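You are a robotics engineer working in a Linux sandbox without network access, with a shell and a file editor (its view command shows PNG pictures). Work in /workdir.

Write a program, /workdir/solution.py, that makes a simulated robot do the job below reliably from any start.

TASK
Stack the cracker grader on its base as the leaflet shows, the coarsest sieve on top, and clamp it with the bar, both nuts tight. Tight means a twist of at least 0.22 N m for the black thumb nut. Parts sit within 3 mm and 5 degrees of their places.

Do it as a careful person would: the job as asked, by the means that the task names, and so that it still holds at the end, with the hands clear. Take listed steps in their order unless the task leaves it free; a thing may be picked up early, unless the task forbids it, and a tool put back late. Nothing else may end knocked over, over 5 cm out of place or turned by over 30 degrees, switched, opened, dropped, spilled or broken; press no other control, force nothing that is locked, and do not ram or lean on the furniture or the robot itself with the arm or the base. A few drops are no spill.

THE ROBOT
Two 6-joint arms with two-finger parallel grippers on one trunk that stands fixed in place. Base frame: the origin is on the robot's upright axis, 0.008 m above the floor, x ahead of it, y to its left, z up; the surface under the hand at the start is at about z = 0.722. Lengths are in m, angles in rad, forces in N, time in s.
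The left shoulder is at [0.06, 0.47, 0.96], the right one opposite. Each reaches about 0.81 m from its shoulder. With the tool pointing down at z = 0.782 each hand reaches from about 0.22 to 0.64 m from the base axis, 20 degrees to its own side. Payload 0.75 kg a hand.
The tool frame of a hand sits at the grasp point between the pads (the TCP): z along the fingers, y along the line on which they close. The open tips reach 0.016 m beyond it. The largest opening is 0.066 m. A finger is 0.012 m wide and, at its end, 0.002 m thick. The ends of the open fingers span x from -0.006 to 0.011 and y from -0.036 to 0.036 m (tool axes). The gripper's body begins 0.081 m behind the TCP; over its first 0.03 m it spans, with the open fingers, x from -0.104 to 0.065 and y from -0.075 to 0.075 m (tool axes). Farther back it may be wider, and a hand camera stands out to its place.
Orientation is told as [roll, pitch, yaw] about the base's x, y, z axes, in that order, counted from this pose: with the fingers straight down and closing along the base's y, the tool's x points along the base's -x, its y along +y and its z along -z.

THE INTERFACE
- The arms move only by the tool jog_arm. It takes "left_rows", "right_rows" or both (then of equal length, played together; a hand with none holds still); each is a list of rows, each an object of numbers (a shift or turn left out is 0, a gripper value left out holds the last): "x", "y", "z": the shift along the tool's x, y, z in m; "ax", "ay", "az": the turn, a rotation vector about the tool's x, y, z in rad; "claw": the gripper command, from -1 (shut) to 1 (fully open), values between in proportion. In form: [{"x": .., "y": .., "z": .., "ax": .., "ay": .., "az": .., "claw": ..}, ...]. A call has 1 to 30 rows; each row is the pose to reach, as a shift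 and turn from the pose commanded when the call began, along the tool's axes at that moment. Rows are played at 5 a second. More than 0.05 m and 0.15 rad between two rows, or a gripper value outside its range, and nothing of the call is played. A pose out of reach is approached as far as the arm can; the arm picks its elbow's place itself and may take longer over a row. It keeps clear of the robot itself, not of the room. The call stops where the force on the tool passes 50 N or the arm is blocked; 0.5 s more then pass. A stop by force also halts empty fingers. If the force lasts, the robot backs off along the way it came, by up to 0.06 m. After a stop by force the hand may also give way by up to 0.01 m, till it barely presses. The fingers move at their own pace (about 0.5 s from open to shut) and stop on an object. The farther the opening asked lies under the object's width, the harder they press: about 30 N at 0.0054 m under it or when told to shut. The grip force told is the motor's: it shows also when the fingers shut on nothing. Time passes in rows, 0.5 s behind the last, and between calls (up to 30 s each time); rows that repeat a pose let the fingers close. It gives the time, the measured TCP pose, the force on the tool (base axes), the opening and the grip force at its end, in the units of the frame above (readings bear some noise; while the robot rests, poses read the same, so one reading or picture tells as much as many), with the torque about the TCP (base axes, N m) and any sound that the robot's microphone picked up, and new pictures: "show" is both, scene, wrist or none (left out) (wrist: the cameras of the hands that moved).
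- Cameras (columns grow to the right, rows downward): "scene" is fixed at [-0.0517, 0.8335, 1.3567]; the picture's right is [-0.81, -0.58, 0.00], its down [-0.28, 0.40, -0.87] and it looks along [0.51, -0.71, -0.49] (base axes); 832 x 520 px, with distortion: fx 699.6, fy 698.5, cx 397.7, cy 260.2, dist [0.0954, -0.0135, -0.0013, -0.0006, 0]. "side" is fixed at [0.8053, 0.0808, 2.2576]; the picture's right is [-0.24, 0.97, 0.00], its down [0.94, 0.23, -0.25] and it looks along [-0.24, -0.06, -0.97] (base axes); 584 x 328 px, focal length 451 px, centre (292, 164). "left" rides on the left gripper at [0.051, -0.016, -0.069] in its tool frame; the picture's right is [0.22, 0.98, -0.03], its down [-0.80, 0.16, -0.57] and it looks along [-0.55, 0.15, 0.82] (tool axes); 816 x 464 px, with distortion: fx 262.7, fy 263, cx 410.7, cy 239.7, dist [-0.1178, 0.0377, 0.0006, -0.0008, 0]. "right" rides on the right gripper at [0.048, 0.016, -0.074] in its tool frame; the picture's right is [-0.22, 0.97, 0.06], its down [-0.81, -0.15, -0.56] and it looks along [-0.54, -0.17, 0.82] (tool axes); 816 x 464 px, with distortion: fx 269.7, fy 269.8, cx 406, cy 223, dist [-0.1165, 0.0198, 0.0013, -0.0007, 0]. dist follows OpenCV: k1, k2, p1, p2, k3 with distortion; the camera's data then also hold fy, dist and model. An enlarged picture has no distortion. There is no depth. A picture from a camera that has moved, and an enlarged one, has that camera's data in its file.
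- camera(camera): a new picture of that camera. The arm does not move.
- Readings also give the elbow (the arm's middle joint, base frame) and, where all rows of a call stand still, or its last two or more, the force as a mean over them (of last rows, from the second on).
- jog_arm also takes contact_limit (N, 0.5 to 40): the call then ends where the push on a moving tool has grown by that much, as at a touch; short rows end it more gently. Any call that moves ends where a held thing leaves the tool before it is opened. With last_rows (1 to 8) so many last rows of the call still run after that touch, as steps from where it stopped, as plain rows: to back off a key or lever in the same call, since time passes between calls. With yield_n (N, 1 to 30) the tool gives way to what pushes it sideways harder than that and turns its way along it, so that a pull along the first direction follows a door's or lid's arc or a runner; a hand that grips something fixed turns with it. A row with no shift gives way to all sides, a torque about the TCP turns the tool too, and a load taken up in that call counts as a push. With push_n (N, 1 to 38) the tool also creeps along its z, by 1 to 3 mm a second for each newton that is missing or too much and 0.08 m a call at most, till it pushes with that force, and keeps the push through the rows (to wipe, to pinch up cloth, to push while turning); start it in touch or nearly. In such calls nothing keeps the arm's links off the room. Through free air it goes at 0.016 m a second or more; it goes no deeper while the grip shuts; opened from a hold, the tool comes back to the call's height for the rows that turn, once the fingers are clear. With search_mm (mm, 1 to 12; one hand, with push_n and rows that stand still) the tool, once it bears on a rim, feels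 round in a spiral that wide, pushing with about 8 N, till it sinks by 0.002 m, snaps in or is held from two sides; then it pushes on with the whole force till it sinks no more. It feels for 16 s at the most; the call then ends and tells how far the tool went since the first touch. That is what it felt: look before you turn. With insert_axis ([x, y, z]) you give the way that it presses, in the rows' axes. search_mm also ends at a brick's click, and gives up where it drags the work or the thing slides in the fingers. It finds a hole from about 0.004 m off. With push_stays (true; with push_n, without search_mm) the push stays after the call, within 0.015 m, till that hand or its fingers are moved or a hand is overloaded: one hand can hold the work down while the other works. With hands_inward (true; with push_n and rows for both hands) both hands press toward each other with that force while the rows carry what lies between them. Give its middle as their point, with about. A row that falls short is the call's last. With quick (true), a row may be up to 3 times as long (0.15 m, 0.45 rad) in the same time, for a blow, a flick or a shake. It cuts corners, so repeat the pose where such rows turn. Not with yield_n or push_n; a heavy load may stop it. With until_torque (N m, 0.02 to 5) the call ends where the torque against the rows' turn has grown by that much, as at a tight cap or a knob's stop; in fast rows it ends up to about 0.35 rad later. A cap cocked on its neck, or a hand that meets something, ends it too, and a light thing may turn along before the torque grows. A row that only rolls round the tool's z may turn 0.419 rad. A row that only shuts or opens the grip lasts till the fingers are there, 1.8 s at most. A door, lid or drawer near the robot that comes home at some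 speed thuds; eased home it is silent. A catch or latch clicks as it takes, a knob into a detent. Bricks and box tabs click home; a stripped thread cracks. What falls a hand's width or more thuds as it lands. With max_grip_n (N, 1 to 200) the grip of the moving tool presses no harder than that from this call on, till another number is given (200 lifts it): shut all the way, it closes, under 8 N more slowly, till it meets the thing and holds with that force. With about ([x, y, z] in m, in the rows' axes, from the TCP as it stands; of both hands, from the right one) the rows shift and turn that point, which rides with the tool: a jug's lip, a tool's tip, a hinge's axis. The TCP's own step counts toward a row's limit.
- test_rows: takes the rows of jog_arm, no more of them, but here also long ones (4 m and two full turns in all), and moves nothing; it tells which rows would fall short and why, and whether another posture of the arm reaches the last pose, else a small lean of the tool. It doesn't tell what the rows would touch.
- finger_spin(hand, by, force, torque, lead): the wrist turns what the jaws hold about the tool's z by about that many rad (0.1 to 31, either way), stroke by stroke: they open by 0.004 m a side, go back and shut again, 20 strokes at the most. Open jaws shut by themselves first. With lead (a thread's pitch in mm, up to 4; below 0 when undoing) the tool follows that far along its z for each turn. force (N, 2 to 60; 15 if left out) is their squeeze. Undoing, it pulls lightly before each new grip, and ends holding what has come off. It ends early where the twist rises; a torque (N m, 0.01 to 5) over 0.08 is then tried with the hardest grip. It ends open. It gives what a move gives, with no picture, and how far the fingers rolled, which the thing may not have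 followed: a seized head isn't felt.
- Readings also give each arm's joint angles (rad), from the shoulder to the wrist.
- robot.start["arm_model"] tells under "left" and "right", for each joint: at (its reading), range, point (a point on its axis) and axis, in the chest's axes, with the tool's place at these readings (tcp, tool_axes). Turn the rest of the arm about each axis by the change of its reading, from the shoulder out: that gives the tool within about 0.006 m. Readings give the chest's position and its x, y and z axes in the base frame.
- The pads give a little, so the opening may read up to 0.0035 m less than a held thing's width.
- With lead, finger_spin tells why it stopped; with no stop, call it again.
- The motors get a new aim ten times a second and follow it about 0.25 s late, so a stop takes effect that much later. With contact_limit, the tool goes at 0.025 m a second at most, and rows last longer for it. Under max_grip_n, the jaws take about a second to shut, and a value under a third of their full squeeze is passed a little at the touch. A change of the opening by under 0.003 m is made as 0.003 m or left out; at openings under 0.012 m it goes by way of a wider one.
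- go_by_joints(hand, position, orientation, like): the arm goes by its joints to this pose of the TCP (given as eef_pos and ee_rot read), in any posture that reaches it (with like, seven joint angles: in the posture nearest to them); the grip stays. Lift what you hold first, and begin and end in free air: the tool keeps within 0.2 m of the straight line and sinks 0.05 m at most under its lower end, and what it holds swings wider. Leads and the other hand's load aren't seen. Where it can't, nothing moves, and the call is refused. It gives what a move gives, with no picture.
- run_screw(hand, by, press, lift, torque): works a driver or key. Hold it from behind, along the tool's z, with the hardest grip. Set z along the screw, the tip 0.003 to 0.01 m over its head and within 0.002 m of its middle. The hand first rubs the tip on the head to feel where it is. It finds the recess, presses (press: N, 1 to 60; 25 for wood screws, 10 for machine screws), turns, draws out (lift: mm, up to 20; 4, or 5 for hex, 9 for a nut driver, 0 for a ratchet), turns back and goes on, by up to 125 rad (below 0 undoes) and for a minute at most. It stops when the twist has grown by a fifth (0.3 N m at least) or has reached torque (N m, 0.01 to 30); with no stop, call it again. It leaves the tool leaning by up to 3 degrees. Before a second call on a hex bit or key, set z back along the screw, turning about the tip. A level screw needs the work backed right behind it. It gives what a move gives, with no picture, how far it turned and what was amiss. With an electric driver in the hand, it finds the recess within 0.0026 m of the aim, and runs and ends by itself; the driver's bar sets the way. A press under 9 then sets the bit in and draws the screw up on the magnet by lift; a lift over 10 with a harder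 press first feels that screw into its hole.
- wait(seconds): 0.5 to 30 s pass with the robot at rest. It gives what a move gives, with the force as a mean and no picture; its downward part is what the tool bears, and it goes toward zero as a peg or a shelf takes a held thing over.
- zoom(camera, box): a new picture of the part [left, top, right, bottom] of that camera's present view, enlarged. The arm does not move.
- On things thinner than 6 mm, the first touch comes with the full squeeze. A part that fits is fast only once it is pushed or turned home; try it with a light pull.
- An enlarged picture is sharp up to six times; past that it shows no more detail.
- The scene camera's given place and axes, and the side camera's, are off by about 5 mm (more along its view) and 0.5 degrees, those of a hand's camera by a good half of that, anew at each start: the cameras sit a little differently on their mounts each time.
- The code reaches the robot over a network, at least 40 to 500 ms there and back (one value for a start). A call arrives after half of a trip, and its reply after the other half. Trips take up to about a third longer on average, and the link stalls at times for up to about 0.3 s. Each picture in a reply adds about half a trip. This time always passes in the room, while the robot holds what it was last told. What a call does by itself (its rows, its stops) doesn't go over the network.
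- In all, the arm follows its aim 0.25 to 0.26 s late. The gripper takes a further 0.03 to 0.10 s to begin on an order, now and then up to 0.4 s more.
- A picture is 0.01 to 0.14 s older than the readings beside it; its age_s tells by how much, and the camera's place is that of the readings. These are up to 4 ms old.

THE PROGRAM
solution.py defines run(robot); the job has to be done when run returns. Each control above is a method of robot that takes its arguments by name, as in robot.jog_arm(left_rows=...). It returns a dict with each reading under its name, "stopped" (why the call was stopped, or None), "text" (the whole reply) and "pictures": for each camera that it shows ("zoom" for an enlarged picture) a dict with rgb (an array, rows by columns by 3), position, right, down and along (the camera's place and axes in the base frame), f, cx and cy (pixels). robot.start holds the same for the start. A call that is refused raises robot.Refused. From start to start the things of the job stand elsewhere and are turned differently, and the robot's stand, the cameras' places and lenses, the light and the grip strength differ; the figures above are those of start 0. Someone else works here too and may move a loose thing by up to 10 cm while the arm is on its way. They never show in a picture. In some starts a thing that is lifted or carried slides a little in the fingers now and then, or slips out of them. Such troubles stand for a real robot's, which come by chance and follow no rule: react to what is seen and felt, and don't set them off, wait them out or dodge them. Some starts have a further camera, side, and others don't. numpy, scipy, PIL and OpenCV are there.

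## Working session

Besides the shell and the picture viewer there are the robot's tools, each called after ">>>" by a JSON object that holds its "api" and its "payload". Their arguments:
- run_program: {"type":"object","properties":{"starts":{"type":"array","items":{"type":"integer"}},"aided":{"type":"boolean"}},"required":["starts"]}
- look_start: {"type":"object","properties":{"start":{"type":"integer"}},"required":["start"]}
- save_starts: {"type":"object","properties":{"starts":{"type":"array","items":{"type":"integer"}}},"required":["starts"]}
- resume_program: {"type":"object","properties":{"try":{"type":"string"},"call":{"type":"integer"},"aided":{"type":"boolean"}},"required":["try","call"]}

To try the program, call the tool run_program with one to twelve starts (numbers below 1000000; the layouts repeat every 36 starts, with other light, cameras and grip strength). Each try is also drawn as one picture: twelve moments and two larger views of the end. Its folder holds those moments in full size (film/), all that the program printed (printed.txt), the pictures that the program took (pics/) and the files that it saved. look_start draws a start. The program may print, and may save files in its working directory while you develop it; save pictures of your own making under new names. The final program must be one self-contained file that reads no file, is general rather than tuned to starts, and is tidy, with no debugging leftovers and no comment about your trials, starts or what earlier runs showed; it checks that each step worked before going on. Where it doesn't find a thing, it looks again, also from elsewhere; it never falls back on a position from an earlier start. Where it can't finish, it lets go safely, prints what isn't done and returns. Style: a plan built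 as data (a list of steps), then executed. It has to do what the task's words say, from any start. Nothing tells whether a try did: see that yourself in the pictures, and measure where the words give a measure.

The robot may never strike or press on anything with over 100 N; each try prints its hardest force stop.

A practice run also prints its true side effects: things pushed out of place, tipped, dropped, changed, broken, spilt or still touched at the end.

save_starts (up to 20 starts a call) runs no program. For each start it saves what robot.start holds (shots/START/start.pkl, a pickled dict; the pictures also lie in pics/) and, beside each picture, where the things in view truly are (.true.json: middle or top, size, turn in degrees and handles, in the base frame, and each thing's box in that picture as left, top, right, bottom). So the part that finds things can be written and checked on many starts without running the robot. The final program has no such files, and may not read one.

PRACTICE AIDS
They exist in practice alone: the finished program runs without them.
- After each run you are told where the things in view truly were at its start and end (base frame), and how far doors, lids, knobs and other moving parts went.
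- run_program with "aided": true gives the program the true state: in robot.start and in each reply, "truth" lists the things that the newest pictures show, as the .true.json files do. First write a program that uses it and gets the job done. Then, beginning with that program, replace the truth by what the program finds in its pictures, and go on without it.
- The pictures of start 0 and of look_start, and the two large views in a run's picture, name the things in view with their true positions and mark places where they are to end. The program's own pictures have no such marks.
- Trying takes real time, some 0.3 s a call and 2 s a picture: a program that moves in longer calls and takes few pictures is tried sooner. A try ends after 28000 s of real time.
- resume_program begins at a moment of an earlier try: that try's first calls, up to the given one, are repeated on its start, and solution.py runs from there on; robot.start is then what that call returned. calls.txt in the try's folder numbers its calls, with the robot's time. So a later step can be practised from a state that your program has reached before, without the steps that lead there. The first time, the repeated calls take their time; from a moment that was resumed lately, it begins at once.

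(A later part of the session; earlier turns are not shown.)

```bash
cd /workdir && ls && ls runs 2>/dev/null | tail -15; cat dev/lg; dev/lg 044_start3896 | wc -l; dev/lg 044_start3896 | grep -n "STEP" 
```

```text
__pycache__
cache
dev
pics
runs
shots
solution.py
src
start0
043_start3272
043_start3310
043_start3347
044_start3087
044_start3600
044_start3637
044_start3674
044_start3711
044_start3748
044_start3785
044_start3822
044_start3859
044_start3896
044_start3933
044_start3970
#!/bin/bash
d=$(ls -d /workdir/runs/$1* | tail -1); grep -v -E "\[0. 0. 0. 0. 0. 0. 0.\]|^settle" $d/log.txt | sed -E 's/ +/ /g; s/\[ /[/g'; tail -1 $d/calls.txt
583
1:STEP 0 calibrate the arms 0 0 cpu 1
3:STEP 1 find the base 50 108 cpu 6
6:STEP 2 find the parts 50 108 cpu 30
23:STEP 3 read the sieves' order from the leaflet 50 108 cpu 73
25:STEP 4 measure the base 52 142 cpu 74
28:STEP 5 set the pan on the base 58 164 cpu 76
63:STEP 6 set the first sieve on the pan 99 230 cpu 82
89:STEP 7 set the second sieve on the first 137 292 cpu 88
129:STEP 8 set the coarse sieve on top 182 371 cpu 99
175:STEP 9 put the lid on 219 443 cpu 112
210:STEP 10 lay the bar over the studs 284 556 cpu 120
249:STEP 11 start the first nut 327 643 cpu 132
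279:STEP 12 tighten the first nut 377 760 cpu 138
343:STEP 13 start the second nut 472 1098 cpu 145
432:STEP 14 tighten the second nut 553 1265 cpu 154
578:STEP 15 see that the layers stand in line 637 1584 cpu 163
```

```bash
cd /workdir && dev/lg 044_start3896 | sed -n 343,583p | cut -c1-260
```

```text
STEP 13 start the second nut 472 1098 cpu 145
 472 1098 take nut right effort 0.45 lean 15
 476 1113 rec nut 1 [0.09 -0.29 0.18 0. 0. 0. ] out 0.51 match 0.97 black
 479 1117 rec nut 1 [0.31 -0.24 -0.47 0. 0. 0. ] out 0.49 match 0.98 black
 [call 483 jog_arm ['stopped: stopped in row 1 (right hand): the force on the tool passed its limit at 50 N (the readings are from after the stop); the commanded pose is now the measured one', 'stops so far: 1, the hardest at 50 N', 'stopped in row 1 (right ha
Trouble at 'start the second nut': the right arm stopped: stopped in row 1 (right hand): the force on the tool passed its limit at 50 N (the readings are from after the stop); the commanded pose is now the measured one
 [call 484 go_by_joints ['stops so far: 1, the hardest at 50 N'] ]
 [call 485 go_by_joints ['stops so far: 1, the hardest at 50 N'] ]
 [call 486 jog_arm ['stops so far: 1, the hardest at 50 N'] ]
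 [call 487 jog_arm ['stops so far: 1, the hardest at 50 N'] ]
 [call 488 jog_arm ['stops so far: 1, the hardest at 50 N'] ]
 [call 489 jog_arm ['stops so far: 1, the hardest at 50 N'] ]
 [call 490 jog_arm ['stops so far: 1, the hardest at 50 N'] ]
 490 1132 take nut right effort 0.45 lean 15
 [call 491 jog_arm ['stops so far: 1, the hardest at 50 N'] ]
 [call 492 jog_arm ['stops so far: 1, the hardest at 50 N'] ]
 493 1135 rec nut 1 [-0.45 0.03 0.45 0. 0. 0. ] out 0.51 match 0.98 black
 [call 494 jog_arm ['stops so far: 1, the hardest at 50 N'] ]
 [call 495 jog_arm ['stops so far: 1, the hardest at 50 N'] ]
 496 1138 rec nut 1 [0.38 0.12 -0.31 0. 0. 0. ] out 0.50 match 0.98 black
 [call 497 jog_arm ['stops so far: 1, the hardest at 50 N'] ]
 [call 498 jog_arm ['stops so far: 1, the hardest at 50 N'] ]
 [call 499 jog_arm ['stopped: stopped in row 1 (right hand): the force on the tool passed its limit at 50 N (the readings are from after the stop); the commanded pose is now the measured one', 'stops so far: 2, the hardest at 50 N', 'stopped in row 1 (right ha
Trouble at 'start the second nut': the right arm stopped: stopped in row 1 (right hand): the force on the tool passed its limit at 50 N (the readings are from after the stop); the commanded pose is now the measured one
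 [call 500 go_by_joints ['stops so far: 2, the hardest at 50 N'] ]
 [call 501 go_by_joints ['stops so far: 2, the hardest at 50 N'] ]
 [call 502 jog_arm ['stops so far: 2, the hardest at 50 N'] ]
 [call 503 jog_arm ['stops so far: 2, the hardest at 50 N'] ]
 [call 504 jog_arm ['stops so far: 2, the hardest at 50 N'] ]
 [call 505 jog_arm ['stops so far: 2, the hardest at 50 N'] ]
 [call 506 jog_arm ['stops so far: 2, the hardest at 50 N'] ]
 506 1151 take nut right effort 0.57 lean 22
 [call 507 jog_arm ['stops so far: 2, the hardest at 50 N'] ]
 [call 508 jog_arm ['stops so far: 2, the hardest at 50 N'] ]
 [call 509 jog_arm ['stops so far: 2, the hardest at 50 N'] ]
 [call 510 jog_arm ['stops so far: 2, the hardest at 50 N'] ]
 511 1168 rec nut 1 [-0.55 -0.34 0.26 0. 0. 0. ] out 0.51 match 0.99 black
 [call 512 jog_arm ['stops so far: 2, the hardest at 50 N'] ]
 [call 513 jog_arm ['stops so far: 2, the hardest at 50 N'] ]
 514 1171 rec nut 1 [0.19 0.11 -0.06 0. 0. 0. ] out 0.51 match 0.99 black
 [call 515 jog_arm ['stops so far: 2, the hardest at 50 N'] ]
 515 1173 around nut [-0.8 -0. 0.9 2.6 -3.3 7.4]
 [call 516 jog_arm ['stops so far: 2, the hardest at 50 N'] ]
 516 1175 shut 26.2
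 [call 517 jog_arm ['stops so far: 2, the hardest at 50 N'] ]
 518 1177 rec nut 1 [0.09 0.1 -0.01 0.75 -0.73 -0. ] out 0.53 match 0.98 black
 [call 519 jog_arm ['stops so far: 2, the hardest at 50 N'] ]
 520 1183 rec nut 1 [0.2 -0.2 -0.1 -6.4 -3.9 -0. ] out 0.39 match 0.98 black
 [call 521 jog_arm ['stops so far: 2, the hardest at 50 N'] ]
 [call 523 jog_arm ['stops so far: 2, the hardest at 50 N'] ]
 [call 524 jog_arm ['stops so far: 2, the hardest at 50 N'] ]
 [call 526 jog_arm ['stops so far: 2, the hardest at 50 N'] ]
 [call 527 jog_arm ['stops so far: 2, the hardest at 50 N'] ]
 528 1209 gauge nut 0.95 base [0.14 -0.38 0.24 0.59] miss [0.9 1.6 11.1 9.1 -2.7] TM(1 2 11.6 t1)
 [call 529 jog_arm ['stops so far: 2, the hardest at 50 N'] ]
 [call 530 jog_arm ['stops so far: 2, the hardest at 50 N'] ]
 530 1212 near 7 [0.3 -0.7 6.7]
 [call 531 jog_arm ['stops so far: 2, the hardest at 50 N'] ]
 [call 532 jog_arm ['stops so far: 2, the hardest at 50 N'] ]
 532 1214 near 5 [0.2 0.6 6.4]
 [call 533 jog_arm ['stops so far: 2, the hardest at 50 N'] ]
 [call 534 jog_arm ['stops so far: 2, the hardest at 50 N'] ]
 [call 535 jog_arm ['stops so far: 2, the hardest at 50 N'] ]
 535 1217 near 3.5 [-0.37 -0.44 -0.49]
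 [call 536 jog_arm ['stops so far: 2, the hardest at 50 N'] ]
 [call 537 jog_arm ['stops so far: 2, the hardest at 50 N'] ]
 537 1219 near 2 [-0. -0.2 3.1]
 [call 538 jog_arm ['stops so far: 2, the hardest at 50 N'] ]
 538 1220 down [-0.1 -0.2 4.7]
 [call 539 jog_arm ['stops so far: 2, the hardest at 50 N'] ]
 539 1221 down [0. 0.1 1.2]
 [call 540 jog_arm ['stops so far: 2, the hardest at 50 N'] ]
 540 1222 down [0.18 -0.06 -0.4 ]
 542 1222 gauge nut 0.97 base [0.1 -0.12 -0.16 -0.98] miss [0. 0.1 -0.3 -0.6 -11.8] TM(-1 -0 -0.4 t0)
 [call 543 jog_arm ['stops so far: 2, the hardest at 50 N'] ]
 [call 544 jog_arm ['stops so far: 2, the hardest at 50 N'] ]
 544 1232 wrench right sweep 130 lean 22 left 40.2
 [call 545 jog_arm ['stops so far: 2, the hardest at 50 N'] ]
 545 1238 swing 2.27 left 38.0 open 26.6 T 0.14 [0.29 -0.38 0.68] Fz -4.9 T(461 -63 927 y95 t0) T(447 14 827 y-79 t0 s0.932)
 [call 546 jog_arm ['stops so far: 2, the hardest at 50 N'] ]
 546 1245 swing 0.00 left 38.0 open 37.4 T -0.09 [-1.2 -0.2 0.5] Fz -3.5 T(461 -63 927 y94 t0) T(447 14 827 y-79 t0 s0.932)
 [call 547 jog_arm ['stops so far: 2, the hardest at 50 N'] ]
 547 1249 swing 0.87 left 37.1 open 27.2 T 0.03 [-0. -0.1 1. ] Fz -4.7 T(461 -63 926 y45 t0) T(447 14 827 y-80 t0 s0.932)
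 [call 548 jog_arm ['stops so far: 2, the hardest at 50 N'] ]
 548 1252 swing 0.00 left 37.1 open 37.1 T -0.14 [-1.1 -0.6 -0. ] Fz -3.7 T(461 -63 926 y45 t0) T(447 14 827 y-80 t0 s0.932)
 [call 549 jog_arm ['stops so far: 2, the hardest at 50 N'] ]
 [call 551 jog_arm ['stops so far: 2, the hardest at 50 N'] ]
 [call 552 jog_arm ['stops so far: 2, the hardest at 50 N'] ]
 553 1265 gauge nut 0.97 base [-0.1 0.2 -0.1 1.1] miss [-0.1 0. -1. -1.7 4.4] TM(0 0 -1.4 t0)
STEP 14 tighten the second nut 553 1265 cpu 154
 [call 554 jog_arm ['stops so far: 2, the hardest at 50 N'] ]
 [call 555 jog_arm ['stops so far: 2, the hardest at 50 N'] ]
 [call 556 jog_arm ['stops so far: 2, the hardest at 50 N'] ]
 557 1278 rec base 1 [-0.01 0.07 -0.51 -0. -0. -0.68] out 0.42 match 0.97 pale
 [call 558 jog_arm ['stops so far: 2, the hardest at 50 N'] ]
 [call 559 jog_arm ['stops so far: 2, the hardest at 50 N'] ]
 560 1282 rec base 1 [0.13 -0.21 -0.09 -0. -0. -0.89] out 0.45 match 0.98 pale
 560 1282 around nut [0.5 0.6 1. 3.3 -1.9 3.3]
 560 1282 wrench right sweep 140 lean 23 left 36.4
 [call 561 jog_arm ['stops so far: 2, the hardest at 50 N'] ]
 561 1289 swing 2.44 left 34.0 open 26.6 T 0.22 [-0.9 0.6 -2.1] Fz -0.5 T(461 -63 926 y-85 t0) T(447 14 827 y-80 t0 s0.932)
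 [call 562 jog_arm ['stops so far: 2, the hardest at 50 N'] ]
 562 1297 swing 0.00 left 34.0 open 37.8 T -0.16 [-1.2 -0.7 -1.4] Fz -3.9 T(461 -63 926 y-86 t0) T(447 14 827 y-80 t0 s0.932)
 [call 563 jog_arm ['stops so far: 2, the hardest at 50 N'] ]
 563 1303 swing 2.44 left 31.6 open 26.9 T 0.23 [-0.85 0.18 -0.82] Fz -0.9 T(461 -63 926 y132 t0) T(447 14 827 y-80 t0 s0.932)
 [call 564 jog_arm ['stops so far: 2, the hardest at 50 N'] ]
 564 1311 swing 0.00 left 31.6 open 38.1 T -0.18 [-0.3 -1.3 -0. ] Fz -3.6 T(461 -63 926 y132 t0) T(447 14 827 y-80 t0 s0.932)
 [call 565 jog_arm ['stops so far: 2, the hardest at 50 N'] ]
 565 1317 swing 2.44 left 29.1 open 27.2 T 0.19 [-0.3 -0.33 -0.06] Fz -0.4 T(461 -63 925 y-7 t0) T(447 14 827 y-80 t0 s0.932)
 [call 566 jog_arm ['stops so far: 2, the hardest at 50 N'] ]
 566 1325 swing 0.00 left 29.1 open 37.4 T -0.14 [-0.04 -0.98 -0.35] Fz -2.8 T(461 -63 925 y-7 t0) T(447 14 827 y-80 t0 s0.932)
 567 1325 rec base 1 [0.13 -0.23 0. 0. 0. -0.27] out 0.46 match 0.99 pale
 [call 568 jog_arm ['stops so far: 2, the hardest at 50 N'] ]
 568 1332 swing 2.44 left 26.7 open 26.6 T 0.17 [-0.17 0.09 -0.12] Fz -0.3 T(461 -63 925 y-145 t0) T(447 14 827 y-80 t0 s0.932)
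 [call 569 jog_arm ['stops so far: 2, the hardest at 50 N'] ]
 569 1340 swing 0.00 left 26.7 open 37.8 T -0.12 [0.15 0.21 0.3 ] Fz -4.0 T(461 -63 925 y-145 t0) T(447 14 827 y-80 t0 s0.932)
 [call 570 jog_arm ['stops so far: 2, the hardest at 50 N'] ]
 570 1347 swing 2.44 left 24.2 open 26.9 T 0.14 [0.9 -1.2 -0.3] Fz -0.5 T(461 -63 924 y70 t0) T(447 14 827 y-80 t0 s0.932)
 [call 571 jog_arm ['stops so far: 2, the hardest at 50 N'] ]
 571 1354 swing 0.00 left 24.2 open 37.8 T -0.08 [-0.64 -0.19 -0.04] Fz -3.5 T(461 -63 924 y70 t0) T(447 14 827 y-80 t0 s0.932)
 [call 572 jog_arm ['stops so far: 2, the hardest at 50 N'] ]
 572 1360 swing 2.44 left 21.8 open 27.2 T 0.15 [0.37 -0.56 -0. ] Fz -0.7 T(461 -63 924 y-70 t0) T(447 14 827 y-80 t0 s0.932)
 [call 573 jog_arm ['stops so far: 2, the hardest at 50 N'] ]
 573 1368 swing 0.00 left 21.8 open 37.4 T -0.10 [0.47 0.67 -0.99] Fz -4.2 T(461 -63 924 y-70 t0) T(447 14 827 y-80 t0 s0.932)
 [call 574 jog_arm ['stops so far: 2, the hardest at 50 N'] ]
 574 1375 swing 2.44 left 19.3 open 26.6 T 0.19 [0.47 -0.63 -0.55] Fz 0.8 T(461 -63 923 y156 t0) T(447 14 827 y-79 t0 s0.932)
 [call 575 jog_arm ['stops so far: 2, the hardest at 50 N'] ]
 575 1382 swing 0.00 left 19.3 open 37.8 T -0.13 [-0.49 0.09 -0.04] Fz -3.5 T(461 -63 923 y156 t0) T(447 14 827 y-79 t0 s0.932)
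 [call 576 jog_arm ['stops so far: 2, the hardest at 50 N'] ]
 576 1389 swing 2.44 left 16.9 open 27.2 T 0.19 [0.41 -0.73 0.09] Fz -0.3 T(461 -63 923 y15 t0) T(447 14 827 y-80 t0 s0.932)
 [call 577 jog_arm ['stops so far: 2, the hardest at 50 N'] ]
 577 1396 swing 0.00 left 16.9 open 37.1 T -0.14 [0.25 -0.26 -0.18] Fz -2.2 T(461 -63 923 y15 t0) T(447 14 827 y-80 t0 s0.932)
 [call 578 jog_arm ['stops so far: 2, the hardest at 50 N'] ]
 578 1403 swing 2.44 left 14.5 open 27.2 T 0.16 [0.23 -0.4 0.06] Fz -0.3 T(461 -63 922 y-123 t0) T(447 14 827 y-79 t0 s0.932)
 [call 579 jog_arm ['stops so far: 2, the hardest at 50 N'] ]
 579 1410 swing 0.00 left 14.5 open 37.1 T -0.15 [0.09 0.66 0.26] Fz -3.4 T(461 -63 922 y-123 t0) T(447 14 827 y-79 t0 s0.932)
 580 1410 rec base 1 [-0.01 -0.17 0. -0. 0. 0.6 ] out 0.45 match 0.97 pale
 [call 581 jog_arm ['stops so far: 2, the hardest at 50 N'] ]
 581 1418 swing 2.44 left 12.0 open 26.6 T 0.20 [0.85 -0.65 0.32] Fz 0.5 T(461 -63 922 y97 t0) T(447 14 827 y-79 t0 s0.932)
 [call 582 jog_arm ['stops so far: 2, the hardest at 50 N'] ]
 582 1425 swing 0.00 left 12.0 open 37.8 T -0.11 [-0.42 -0.18 -0.28] Fz -2.3 T(461 -63 922 y97 t0) T(447 14 827 y-79 t0 s0.932)
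 [call 583 jog_arm ['stops so far: 2, the hardest at 50 N'] ]
 583 1432 swing 2.44 left 9.6 open 27.2 T 0.13 [0.78 -0.72 0.17] Fz -0.3 T(461 -63 921 y-46 t0) T(447 14 827 y-79 t0 s0.932)
 [call 584 jog_arm ['stops so far: 2, the hardest at 50 N'] ]
 584 1439 swing 0.00 left 9.6 open 37.1 T -0.12 [0.35 -0.4 0.48] Fz -3.2 T(461 -63 921 y-46 t0) T(447 14 827 y-79 t0 s0.932)
 [call 585 jog_arm ['stops so far: 2, the hardest at 50 N'] ]
 585 1446 swing 2.44 left 7.1 open 27.2 T 0.17 [0.05 -0.24 0.01] Fz -0.5 T(461 -63 921 y176 t0) T(447 14 827 y-79 t0 s0.932)
 [call 586 jog_arm ['stops so far: 2, the hardest at 50 N'] ]
 586 1453 swing 0.00 left 7.1 open 37.1 T -0.12 [-0.25 0.68 -0.47] Fz -3.3 T(461 -63 921 y176 t0) T(447 14 827 y-79 t0 s0.932)
 [call 587 jog_arm ['stops so far: 2, the hardest at 50 N'] ]
 587 1460 swing 2.44 left 4.7 open 26.6 T 0.17 [1. -0.9 0.1] Fz -0.2 T(462 -63 921 y36 t0) T(447 14 827 y-79 t0 s0.932)
 [call 588 jog_arm ['stops so far: 2, the hardest at 50 N'] ]
 588 1467 swing 0.00 left 4.7 open 37.8 T -0.15 [-0.16 0.39 0.88] Fz -2.8 T(462 -63 921 y36 t0) T(447 14 827 y-79 t0 s0.932)
 [call 589 jog_arm ['stops so far: 2, the hardest at 50 N'] ]
 589 1470 swing 0.68 left 4.0 open 27.2 T 0.08 [0.48 0.6 0.53] Fz 1.3 T(462 -63 920 y-5 t0) T(447 14 827 y-79 t0 s0.932)
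 [call 590 jog_arm ['stops so far: 2, the hardest at 50 N'] ]
 590 1472 swing 0.91 left 3.8 open 26.6 T 0.04 [0.58 0.39 0.44] Fz 7.5 T(462 -63 920 y-18 t0) T(447 14 827 y-79 t0 s0.932)
 [call 591 jog_arm ['stops so far: 2, the hardest at 50 N'] ]
 [call 592 jog_arm ['stops so far: 2, the hardest at 50 N'] ]
 592 1475 swing 0.66 left 3.8 open 37.8 T -0.04 [0.4 -0.4 -1. ] Fz -2.8 T(462 -63 920 y-18 t0) T(447 14 827 y-79 t0 s0.932)
 [call 593 jog_arm ['stops so far: 2, the hardest at 50 N'] ]
 593 1477 swing 0.91 left 3.8 open 37.8 T 0.05 [1.4 0.6 -1.4] Fz 0.1 T(462 -63 920 y-18 t0) T(447 14 827 y-79 t0 s0.932)
 593 1477 twist -0.01
 [call 594 jog_arm ['stops so far: 2, the hardest at 50 N'] ]
 594 1479 swing 1.13 left 3.6 open 26.6 T 0.04 [1. 0.4 -2. ] Fz 6.4 T(462 -63 920 y-31 t0) T(447 14 827 y-79 t0 s0.932)
 [call 595 jog_arm ['stops so far: 2, the hardest at 50 N'] ]
 595 1481 swing 1.35 left 3.3 open 26.6 T 0.10 [1. 0.2 -2.1] Fz 5.0 T(462 -63 920 y-44 t0) T(447 14 827 y-79 t0 s0.932)
 [call 596 jog_arm ['stops so far: 2, the hardest at 50 N'] ]
 596 1483 swing 1.58 left 3.1 open 26.6 T 0.13 [1.3 -0. -2.3] Fz 5.5 T(462 -63 920 y-57 t0) T(447 14 827 y-79 t0 s0.932)
 [call 597 jog_arm ['stops so far: 2, the hardest at 50 N'] ]
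 597 1484 swing 1.80 left 2.9 open 26.6 T 0.16 [1.3 -0.2 -2.3] Fz 5.7 T(462 -63 920 y-70 t0) T(447 14 827 y-79 t0 s0.932)
 [call 598 jog_arm ['stops so far: 2, the hardest at 50 N'] ]
 598 1486 swing 2.03 left 2.7 open 26.6 T 0.16 [1. -0.6 -2.5] Fz 5.3 T(462 -63 920 y-83 t0) T(447 14 827 y-79 t0 s0.932)
 [call 599 jog_arm ['stops so far: 2, the hardest at 50 N'] ]
 599 1488 swing 2.25 left 2.4 open 26.6 T 0.17 [0.9 -0.8 -2.5] Fz 4.7 T(462 -63 920 y-96 t0) T(447 14 827 y-79 t0 s0.932)
 [call 600 jog_arm ['stops so far: 2, the hardest at 50 N'] ]
 600 1489 swing 2.44 left 2.2 open 26.6 T 0.17 [0.9 -0.9 -2.7] Fz 3.1 T(462 -63 920 y-108 t0) T(447 14 827 y-79 t0 s0.932)
 [call 601 jog_arm ['stops so far: 2, the hardest at 50 N'] ]
 [call 602 jog_arm ['stops so far: 2, the hardest at 50 N'] ]
 602 1497 swing 0.00 left 2.2 open 37.4 T -0.12 [-1. -0.6 1.5] Fz -3.7 T(462 -63 920 y-108 t0) T(447 14 827 y-79 t0 s0.932)
 [call 603 jog_arm ['stops so far: 2, the hardest at 50 N'] ]
 603 1499 swing 0.22 left 2.0 open 26.9 T 0.13 [0.1 -0.9 1.6] Fz 10.6 T(461 -63 920 y-121 t0) T(447 14 827 y-80 t0 s0.932)
 [call 604 jog_arm ['stops so far: 2, the hardest at 50 N'] ]
 604 1500 swing 0.45 left 1.8 open 26.9 T 0.11 [0.1 -1. 1.6] Fz 8.8 T(461 -63 920 y-134 t0) T(447 14 827 y-80 t0 s0.932)
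 [call 605 jog_arm ['stops so far: 2, the hardest at 50 N'] ]
 605 1502 swing 0.67 left 1.6 open 26.9 T 0.10 [-0. -0.7 1.4] Fz 9.3 T(461 -63 920 y-147 t0) T(447 14 827 y-80 t0 s0.932)
 [call 606 jog_arm ['stops so far: 2, the hardest at 50 N'] ]
 606 1504 swing 0.90 left 1.3 open 26.9 T 0.04 [-0.1 -0.6 1.4] Fz 9.6 T(461 -63 920 y-159 t0) T(447 14 827 y-80 t0 s0.932)
 [call 607 jog_arm ['stops so far: 2, the hardest at 50 N'] ]
 607 1506 swing 1.12 left 1.1 open 26.9 T -0.00 [0. -0.6 1. ] Fz 13.0 T(461 -63 920 y-172 t0) T(447 14 827 y-80 t0 s0.932)
 [call 608 jog_arm ['stops so far: 2, the hardest at 50 N'] ]
 608 1507 swing 1.34 left 0.9 open 26.9 T 0.10 [0.08 -0.55 0.93] Fz 11.3 T(461 -63 920 y175 t0) T(447 14 827 y-80 t0 s0.932)
 [call 609 jog_arm ['stops so far: 2, the hardest at 50 N'] ]
 609 1509 swing 1.57 left 0.7 open 26.9 T 0.15 [-0.03 -0.39 0.74] Fz 10.6 T(461 -63 920 y162 t0) T(447 14 827 y-80 t0 s0.932)
 [call 610 jog_arm ['stops so far: 2, the hardest at 50 N'] ]
 610 1511 swing 1.79 left 0.4 open 26.9 T 0.24 [0.03 -0.46 0.64] Fz 10.2 T(461 -63 920 y150 t0) T(447 14 827 y-80 t0 s0.932)
 [call 611 jog_arm ['stops so far: 2, the hardest at 50 N'] ]
 611 1512 swing 2.02 left 0.2 open 26.2 T 0.31 [-0.31 -0.31 -0.65] Fz 8.2 T(461 -63 920 y147 t0) T(447 14 827 y-80 t0 s0.932)
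 [call 612 jog_arm ['stops so far: 2, the hardest at 50 N'] ]
 [call 613 jog_arm ['stops so far: 2, the hardest at 50 N'] ]
 613 1515 swing 1.77 left 0.2 open 37.1 T -0.08 [-0.4 0.3 -1.7] Fz 0.3 T(461 -63 920 y147 t0) T(447 14 827 y-80 t0 s0.932)
 [call 614 jog_arm ['stops so far: 2, the hardest at 50 N'] ]
 614 1517 swing 2.02 left 0.2 open 37.1 T 0.10 [-0.47 -0.28 0.34] Fz -4.2 T(461 -63 920 y147 t0) T(447 14 827 y-80 t0 s0.932)
 614 1517 twist 0.20
 [call 615 jog_arm ['stops so far: 2, the hardest at 50 N'] ]
 615 1519 swing 2.18 left 0.1 open 26.2 T 0.46 [-0.06 -0.25 0.18] Fz 13.8 T(461 -63 920 y142 t0) T(447 14 827 y-79 t0 s0.932)
 [call 616 jog_arm ['stops so far: 2, the hardest at 50 N'] ]
 [call 617 jog_arm ['stops so far: 2, the hardest at 50 N'] ]
 617 1522 swing 1.93 left 0.1 open 37.1 T -0.05 [0.2 -0.4 -1.8] Fz 1.4 T(461 -63 920 y142 t0) T(447 14 827 y-79 t0 s0.932)
 [call 618 jog_arm ['stops so far: 2, the hardest at 50 N'] ]
 618 1524 swing 2.18 left 0.1 open 37.1 T 0.14 [-0.46 -0.04 -0.25] Fz -4.3 T(461 -63 920 y142 t0) T(447 14 827 y-79 t0 s0.932)
 618 1524 twist 0.32
 [call 619 jog_arm ['stops so far: 2, the hardest at 50 N'] ]
 619 1525 swing 2.31 left -0.1 open 26.2 T 0.57 [0.02 -0.34 -0.35] Fz 11.9 T(461 -63 920 y137 t0) T(447 14 827 y-79 t0 s0.932)
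 [call 620 jog_arm ['stops so far: 2, the hardest at 50 N'] ]
 [call 621 jog_arm ['stops so far: 2, the hardest at 50 N'] ]
 621 1528 swing 2.06 left -0.1 open 37.1 T -0.18 [-1.1 -0.8 0.5] Fz 1.3 T(461 -63 920 y137 t0) T(447 14 827 y-79 t0 s0.932)
 [call 622 jog_arm ['stops so far: 2, the hardest at 50 N'] ]
 622 1530 swing 2.31 left -0.1 open 37.1 T 0.14 [-0.4 -1.7 -0.4] Fz -3.4 T(461 -63 920 y137 t0) T(447 14 827 y-79 t0 s0.932)
 622 1530 twist 0.43
 [call 623 jog_arm ['stops so far: 2, the hardest at 50 N'] ]
 623 1536 swing 0.00 left -0.1 open 37.1 T -0.16 [0.97 -0.03 -0.72] Fz -3.0 T(461 -63 920 y137 t0) T(447 14 827 y-79 t0 s0.932)
 [call 624 jog_arm ['stops so far: 2, the hardest at 50 N'] ]
 [call 625 jog_arm ['stops so far: 2, the hardest at 50 N'] ]
 [call 626 jog_arm ['stops so far: 2, the hardest at 50 N'] ]
 [call 628 jog_arm ['stops so far: 2, the hardest at 50 N'] ]
 [call 630 jog_arm ['stops so far: 2, the hardest at 50 N'] ]
 [call 631 jog_arm ['stops so far: 2, the hardest at 50 N'] ]
 632 1571 rec base 3 [-0. 0.4 0.8 -1. -0.9 1.6] out 0.42 match 0.93 pale
 632 1571 base [447.3 13.8 730.7] [-0.14 -0.04] 100.4 0.9329 T(447 14 827 y-79 t0 s0.932) p(-0.4 -0.0|0 0) f(-0.3 0.5|0 0) m(-0.3 0.9|0 1) c(0.0 0.3|0 0) l(-0.1 -0.4|0 -1) b(0.2 0.5|0 0)
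 [call 633 jog_arm ['stops so far: 2, the hardest at 50 N'] ]
 [call 634 jog_arm ['stops so far: 2, the hardest at 50 N'] ]
 [call 636 jog_arm ['stops so far: 2, the hardest at 50 N'] ]
 637 1584 gauge nut 0.94 base [-0.01 -0.29 -0.17 0.42] miss [-0.3 0.7 0.2 -1.4 0.5] TM(-1 -0 0.3 t0)
 637 1584 tightened 0.43 gap 0.19 left -0.1 T(461 -63 920 y137 t0) T(447 14 827 y-79 t0 s0.932)
STEP 15 see that the layers stand in line 637 1584 cpu 163
DONE 637 1584
 [call 638 jog_arm ['stops so far: 2, the hardest at 50 N'] ]
 [call 639 jog_arm ['stops so far: 2, the hardest at 50 N'] ]
real time 2906.8778092861176 cpu 162.681093178
639 1595.8 s jog_arm
```

```bash
cd /workdir && wc -l src/*.py && cat runs/044_start3896/printed.txt | tail -30; ls runs/044_start3896
```

```text
   106 src/a_geometry.py
   220 src/b_arm.py
   200 src/c_view.py
   174 src/d_shapes.py
   166 src/e_fit.py
   167 src/f_room.py
    73 src/g_grip.py
   108 src/h_find.py
    47 src/i_leaflet.py
   106 src/j_wrench.py
   600 src/k_job.py
    48 src/l_plan.py
  2015 total
calls.txt
d0058_001.jpg
d0062_002.jpg
d0065_003.jpg
d0069_004.jpg
d0073_005.jpg
d0077_006.jpg
d0094_007.jpg
d0094_008.jpg
d0094_009.jpg
d0094_010.jpg
d0094_011.jpg
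d0094_012.jpg
d0094_013.jpg
d0094_014.jpg
d0094_015.jpg
d0094_016.jpg
d0094_017.jpg
d0094_018.jpg
d0099_019.jpg
d0099_020.jpg
d0099_021.jpg
d0099_022.jpg
d0103_023.jpg
d0106_024.jpg
d0109_025.jpg
d0109_026.jpg
d0109_027.jpg
d0112_028.jpg
d0112_029.jpg
d0112_030.jpg
d0116_031.jpg
d0132_032.jpg
d0137_033.jpg
d0140_034.jpg
d0143_035.jpg
d0146_036.jpg
d0146_037.jpg
d0146_038.jpg
d0146_039.jpg
d0146_040.jpg
d0150_041.jpg
d0155_042.jpg
d0155_043.jpg
d0173_044.jpg
d0173_045.jpg
d0173_046.jpg
d0173_047.jpg
d0173_048.jpg
d0173_049.jpg
d0173_050.jpg
d0173_051.jpg
d0173_052.jpg
d0173_053.jpg
d0173_054.jpg
d0173_055.jpg
d0182_056.jpg
d0182_057.jpg
d0182_058.jpg
d0182_059.jpg
d0186_060.jpg
d0190_061.jpg
d0193_062.jpg
d0193_063.jpg
d0193_064.jpg
d0193_065.jpg
d0193_066.jpg
d0193_067.jpg
d0193_068.jpg
d0193_069.jpg
d0193_070.jpg
d0193_071.jpg
d0193_072.jpg
d0197_073.jpg
d0197_074.jpg
d0197_075.jpg
d0201_076.jpg
d0210_077.jpg
d0210_078.jpg
d0210_079.jpg
d0210_080.jpg
d0210_081.jpg
d0210_082.jpg
d0210_083.jpg
d0210_084.jpg
d0210_085.jpg
d0210_086.jpg
d0210_087.jpg
d0210_088.jpg
d0219_089.jpg
d0219_090.jpg
d0219_091.jpg
d0219_092.jpg
d0222_093.jpg
d0225_094.jpg
d0229_095.jpg
d0246_096.jpg
d0249_097.jpg
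d0252_098.jpg
d0258_099.jpg
d0260_100.jpg
d0265_101.jpg
d0277_102.jpg
d0284_103.jpg
d0284_104.jpg
d0284_105.jpg
d0284_106.jpg
d0287_107.jpg
d0290_108.jpg
d0293_109.jpg
d0298_110.jpg
d0305_111.jpg
d0322_112.jpg
d0322_113.jpg
d0322_114.jpg
d0322_115.jpg
d0322_116.jpg
d0322_117.jpg
d0322_118.jpg
d0322_119.jpg
d0322_120.jpg
d0322_121.jpg
d0322_122.jpg
d0322_123.jpg
d0327_124.jpg
d0327_125.jpg
d0327_126.jpg
d0327_127.jpg
d0330_128.jpg
d0333_129.jpg
d0337_130.jpg
d0342_131.jpg
d0349_132.jpg
d0360_133.jpg
d0369_134.jpg
d0377_135.jpg
d0382_136.jpg
d0385_137.jpg
d0400_138.jpg
d0466_139.jpg
d0476_140.jpg
d0479_141.jpg
d0493_142.jpg
d0496_143.jpg
d0511_144.jpg
d0514_145.jpg
d0518_146.jpg
d0520_147.jpg
d0528_148.jpg
d0542_149.jpg
d0553_150.jpg
d0557_151.jpg
d0560_152.jpg
d0567_153.jpg
d0580_154.jpg
d0632_155.jpg
film
film.png
leaflet.png
log.txt
notes.pkl
pics
printed.txt
rec.pkl
solution.py
step10.pkl
step11.pkl
step12.pkl
step13.pkl
step14.pkl
step15.pkl
step3.pkl
step4.pkl
step5.pkl
step6.pkl
step7.pkl
step8.pkl
step9.pkl
```

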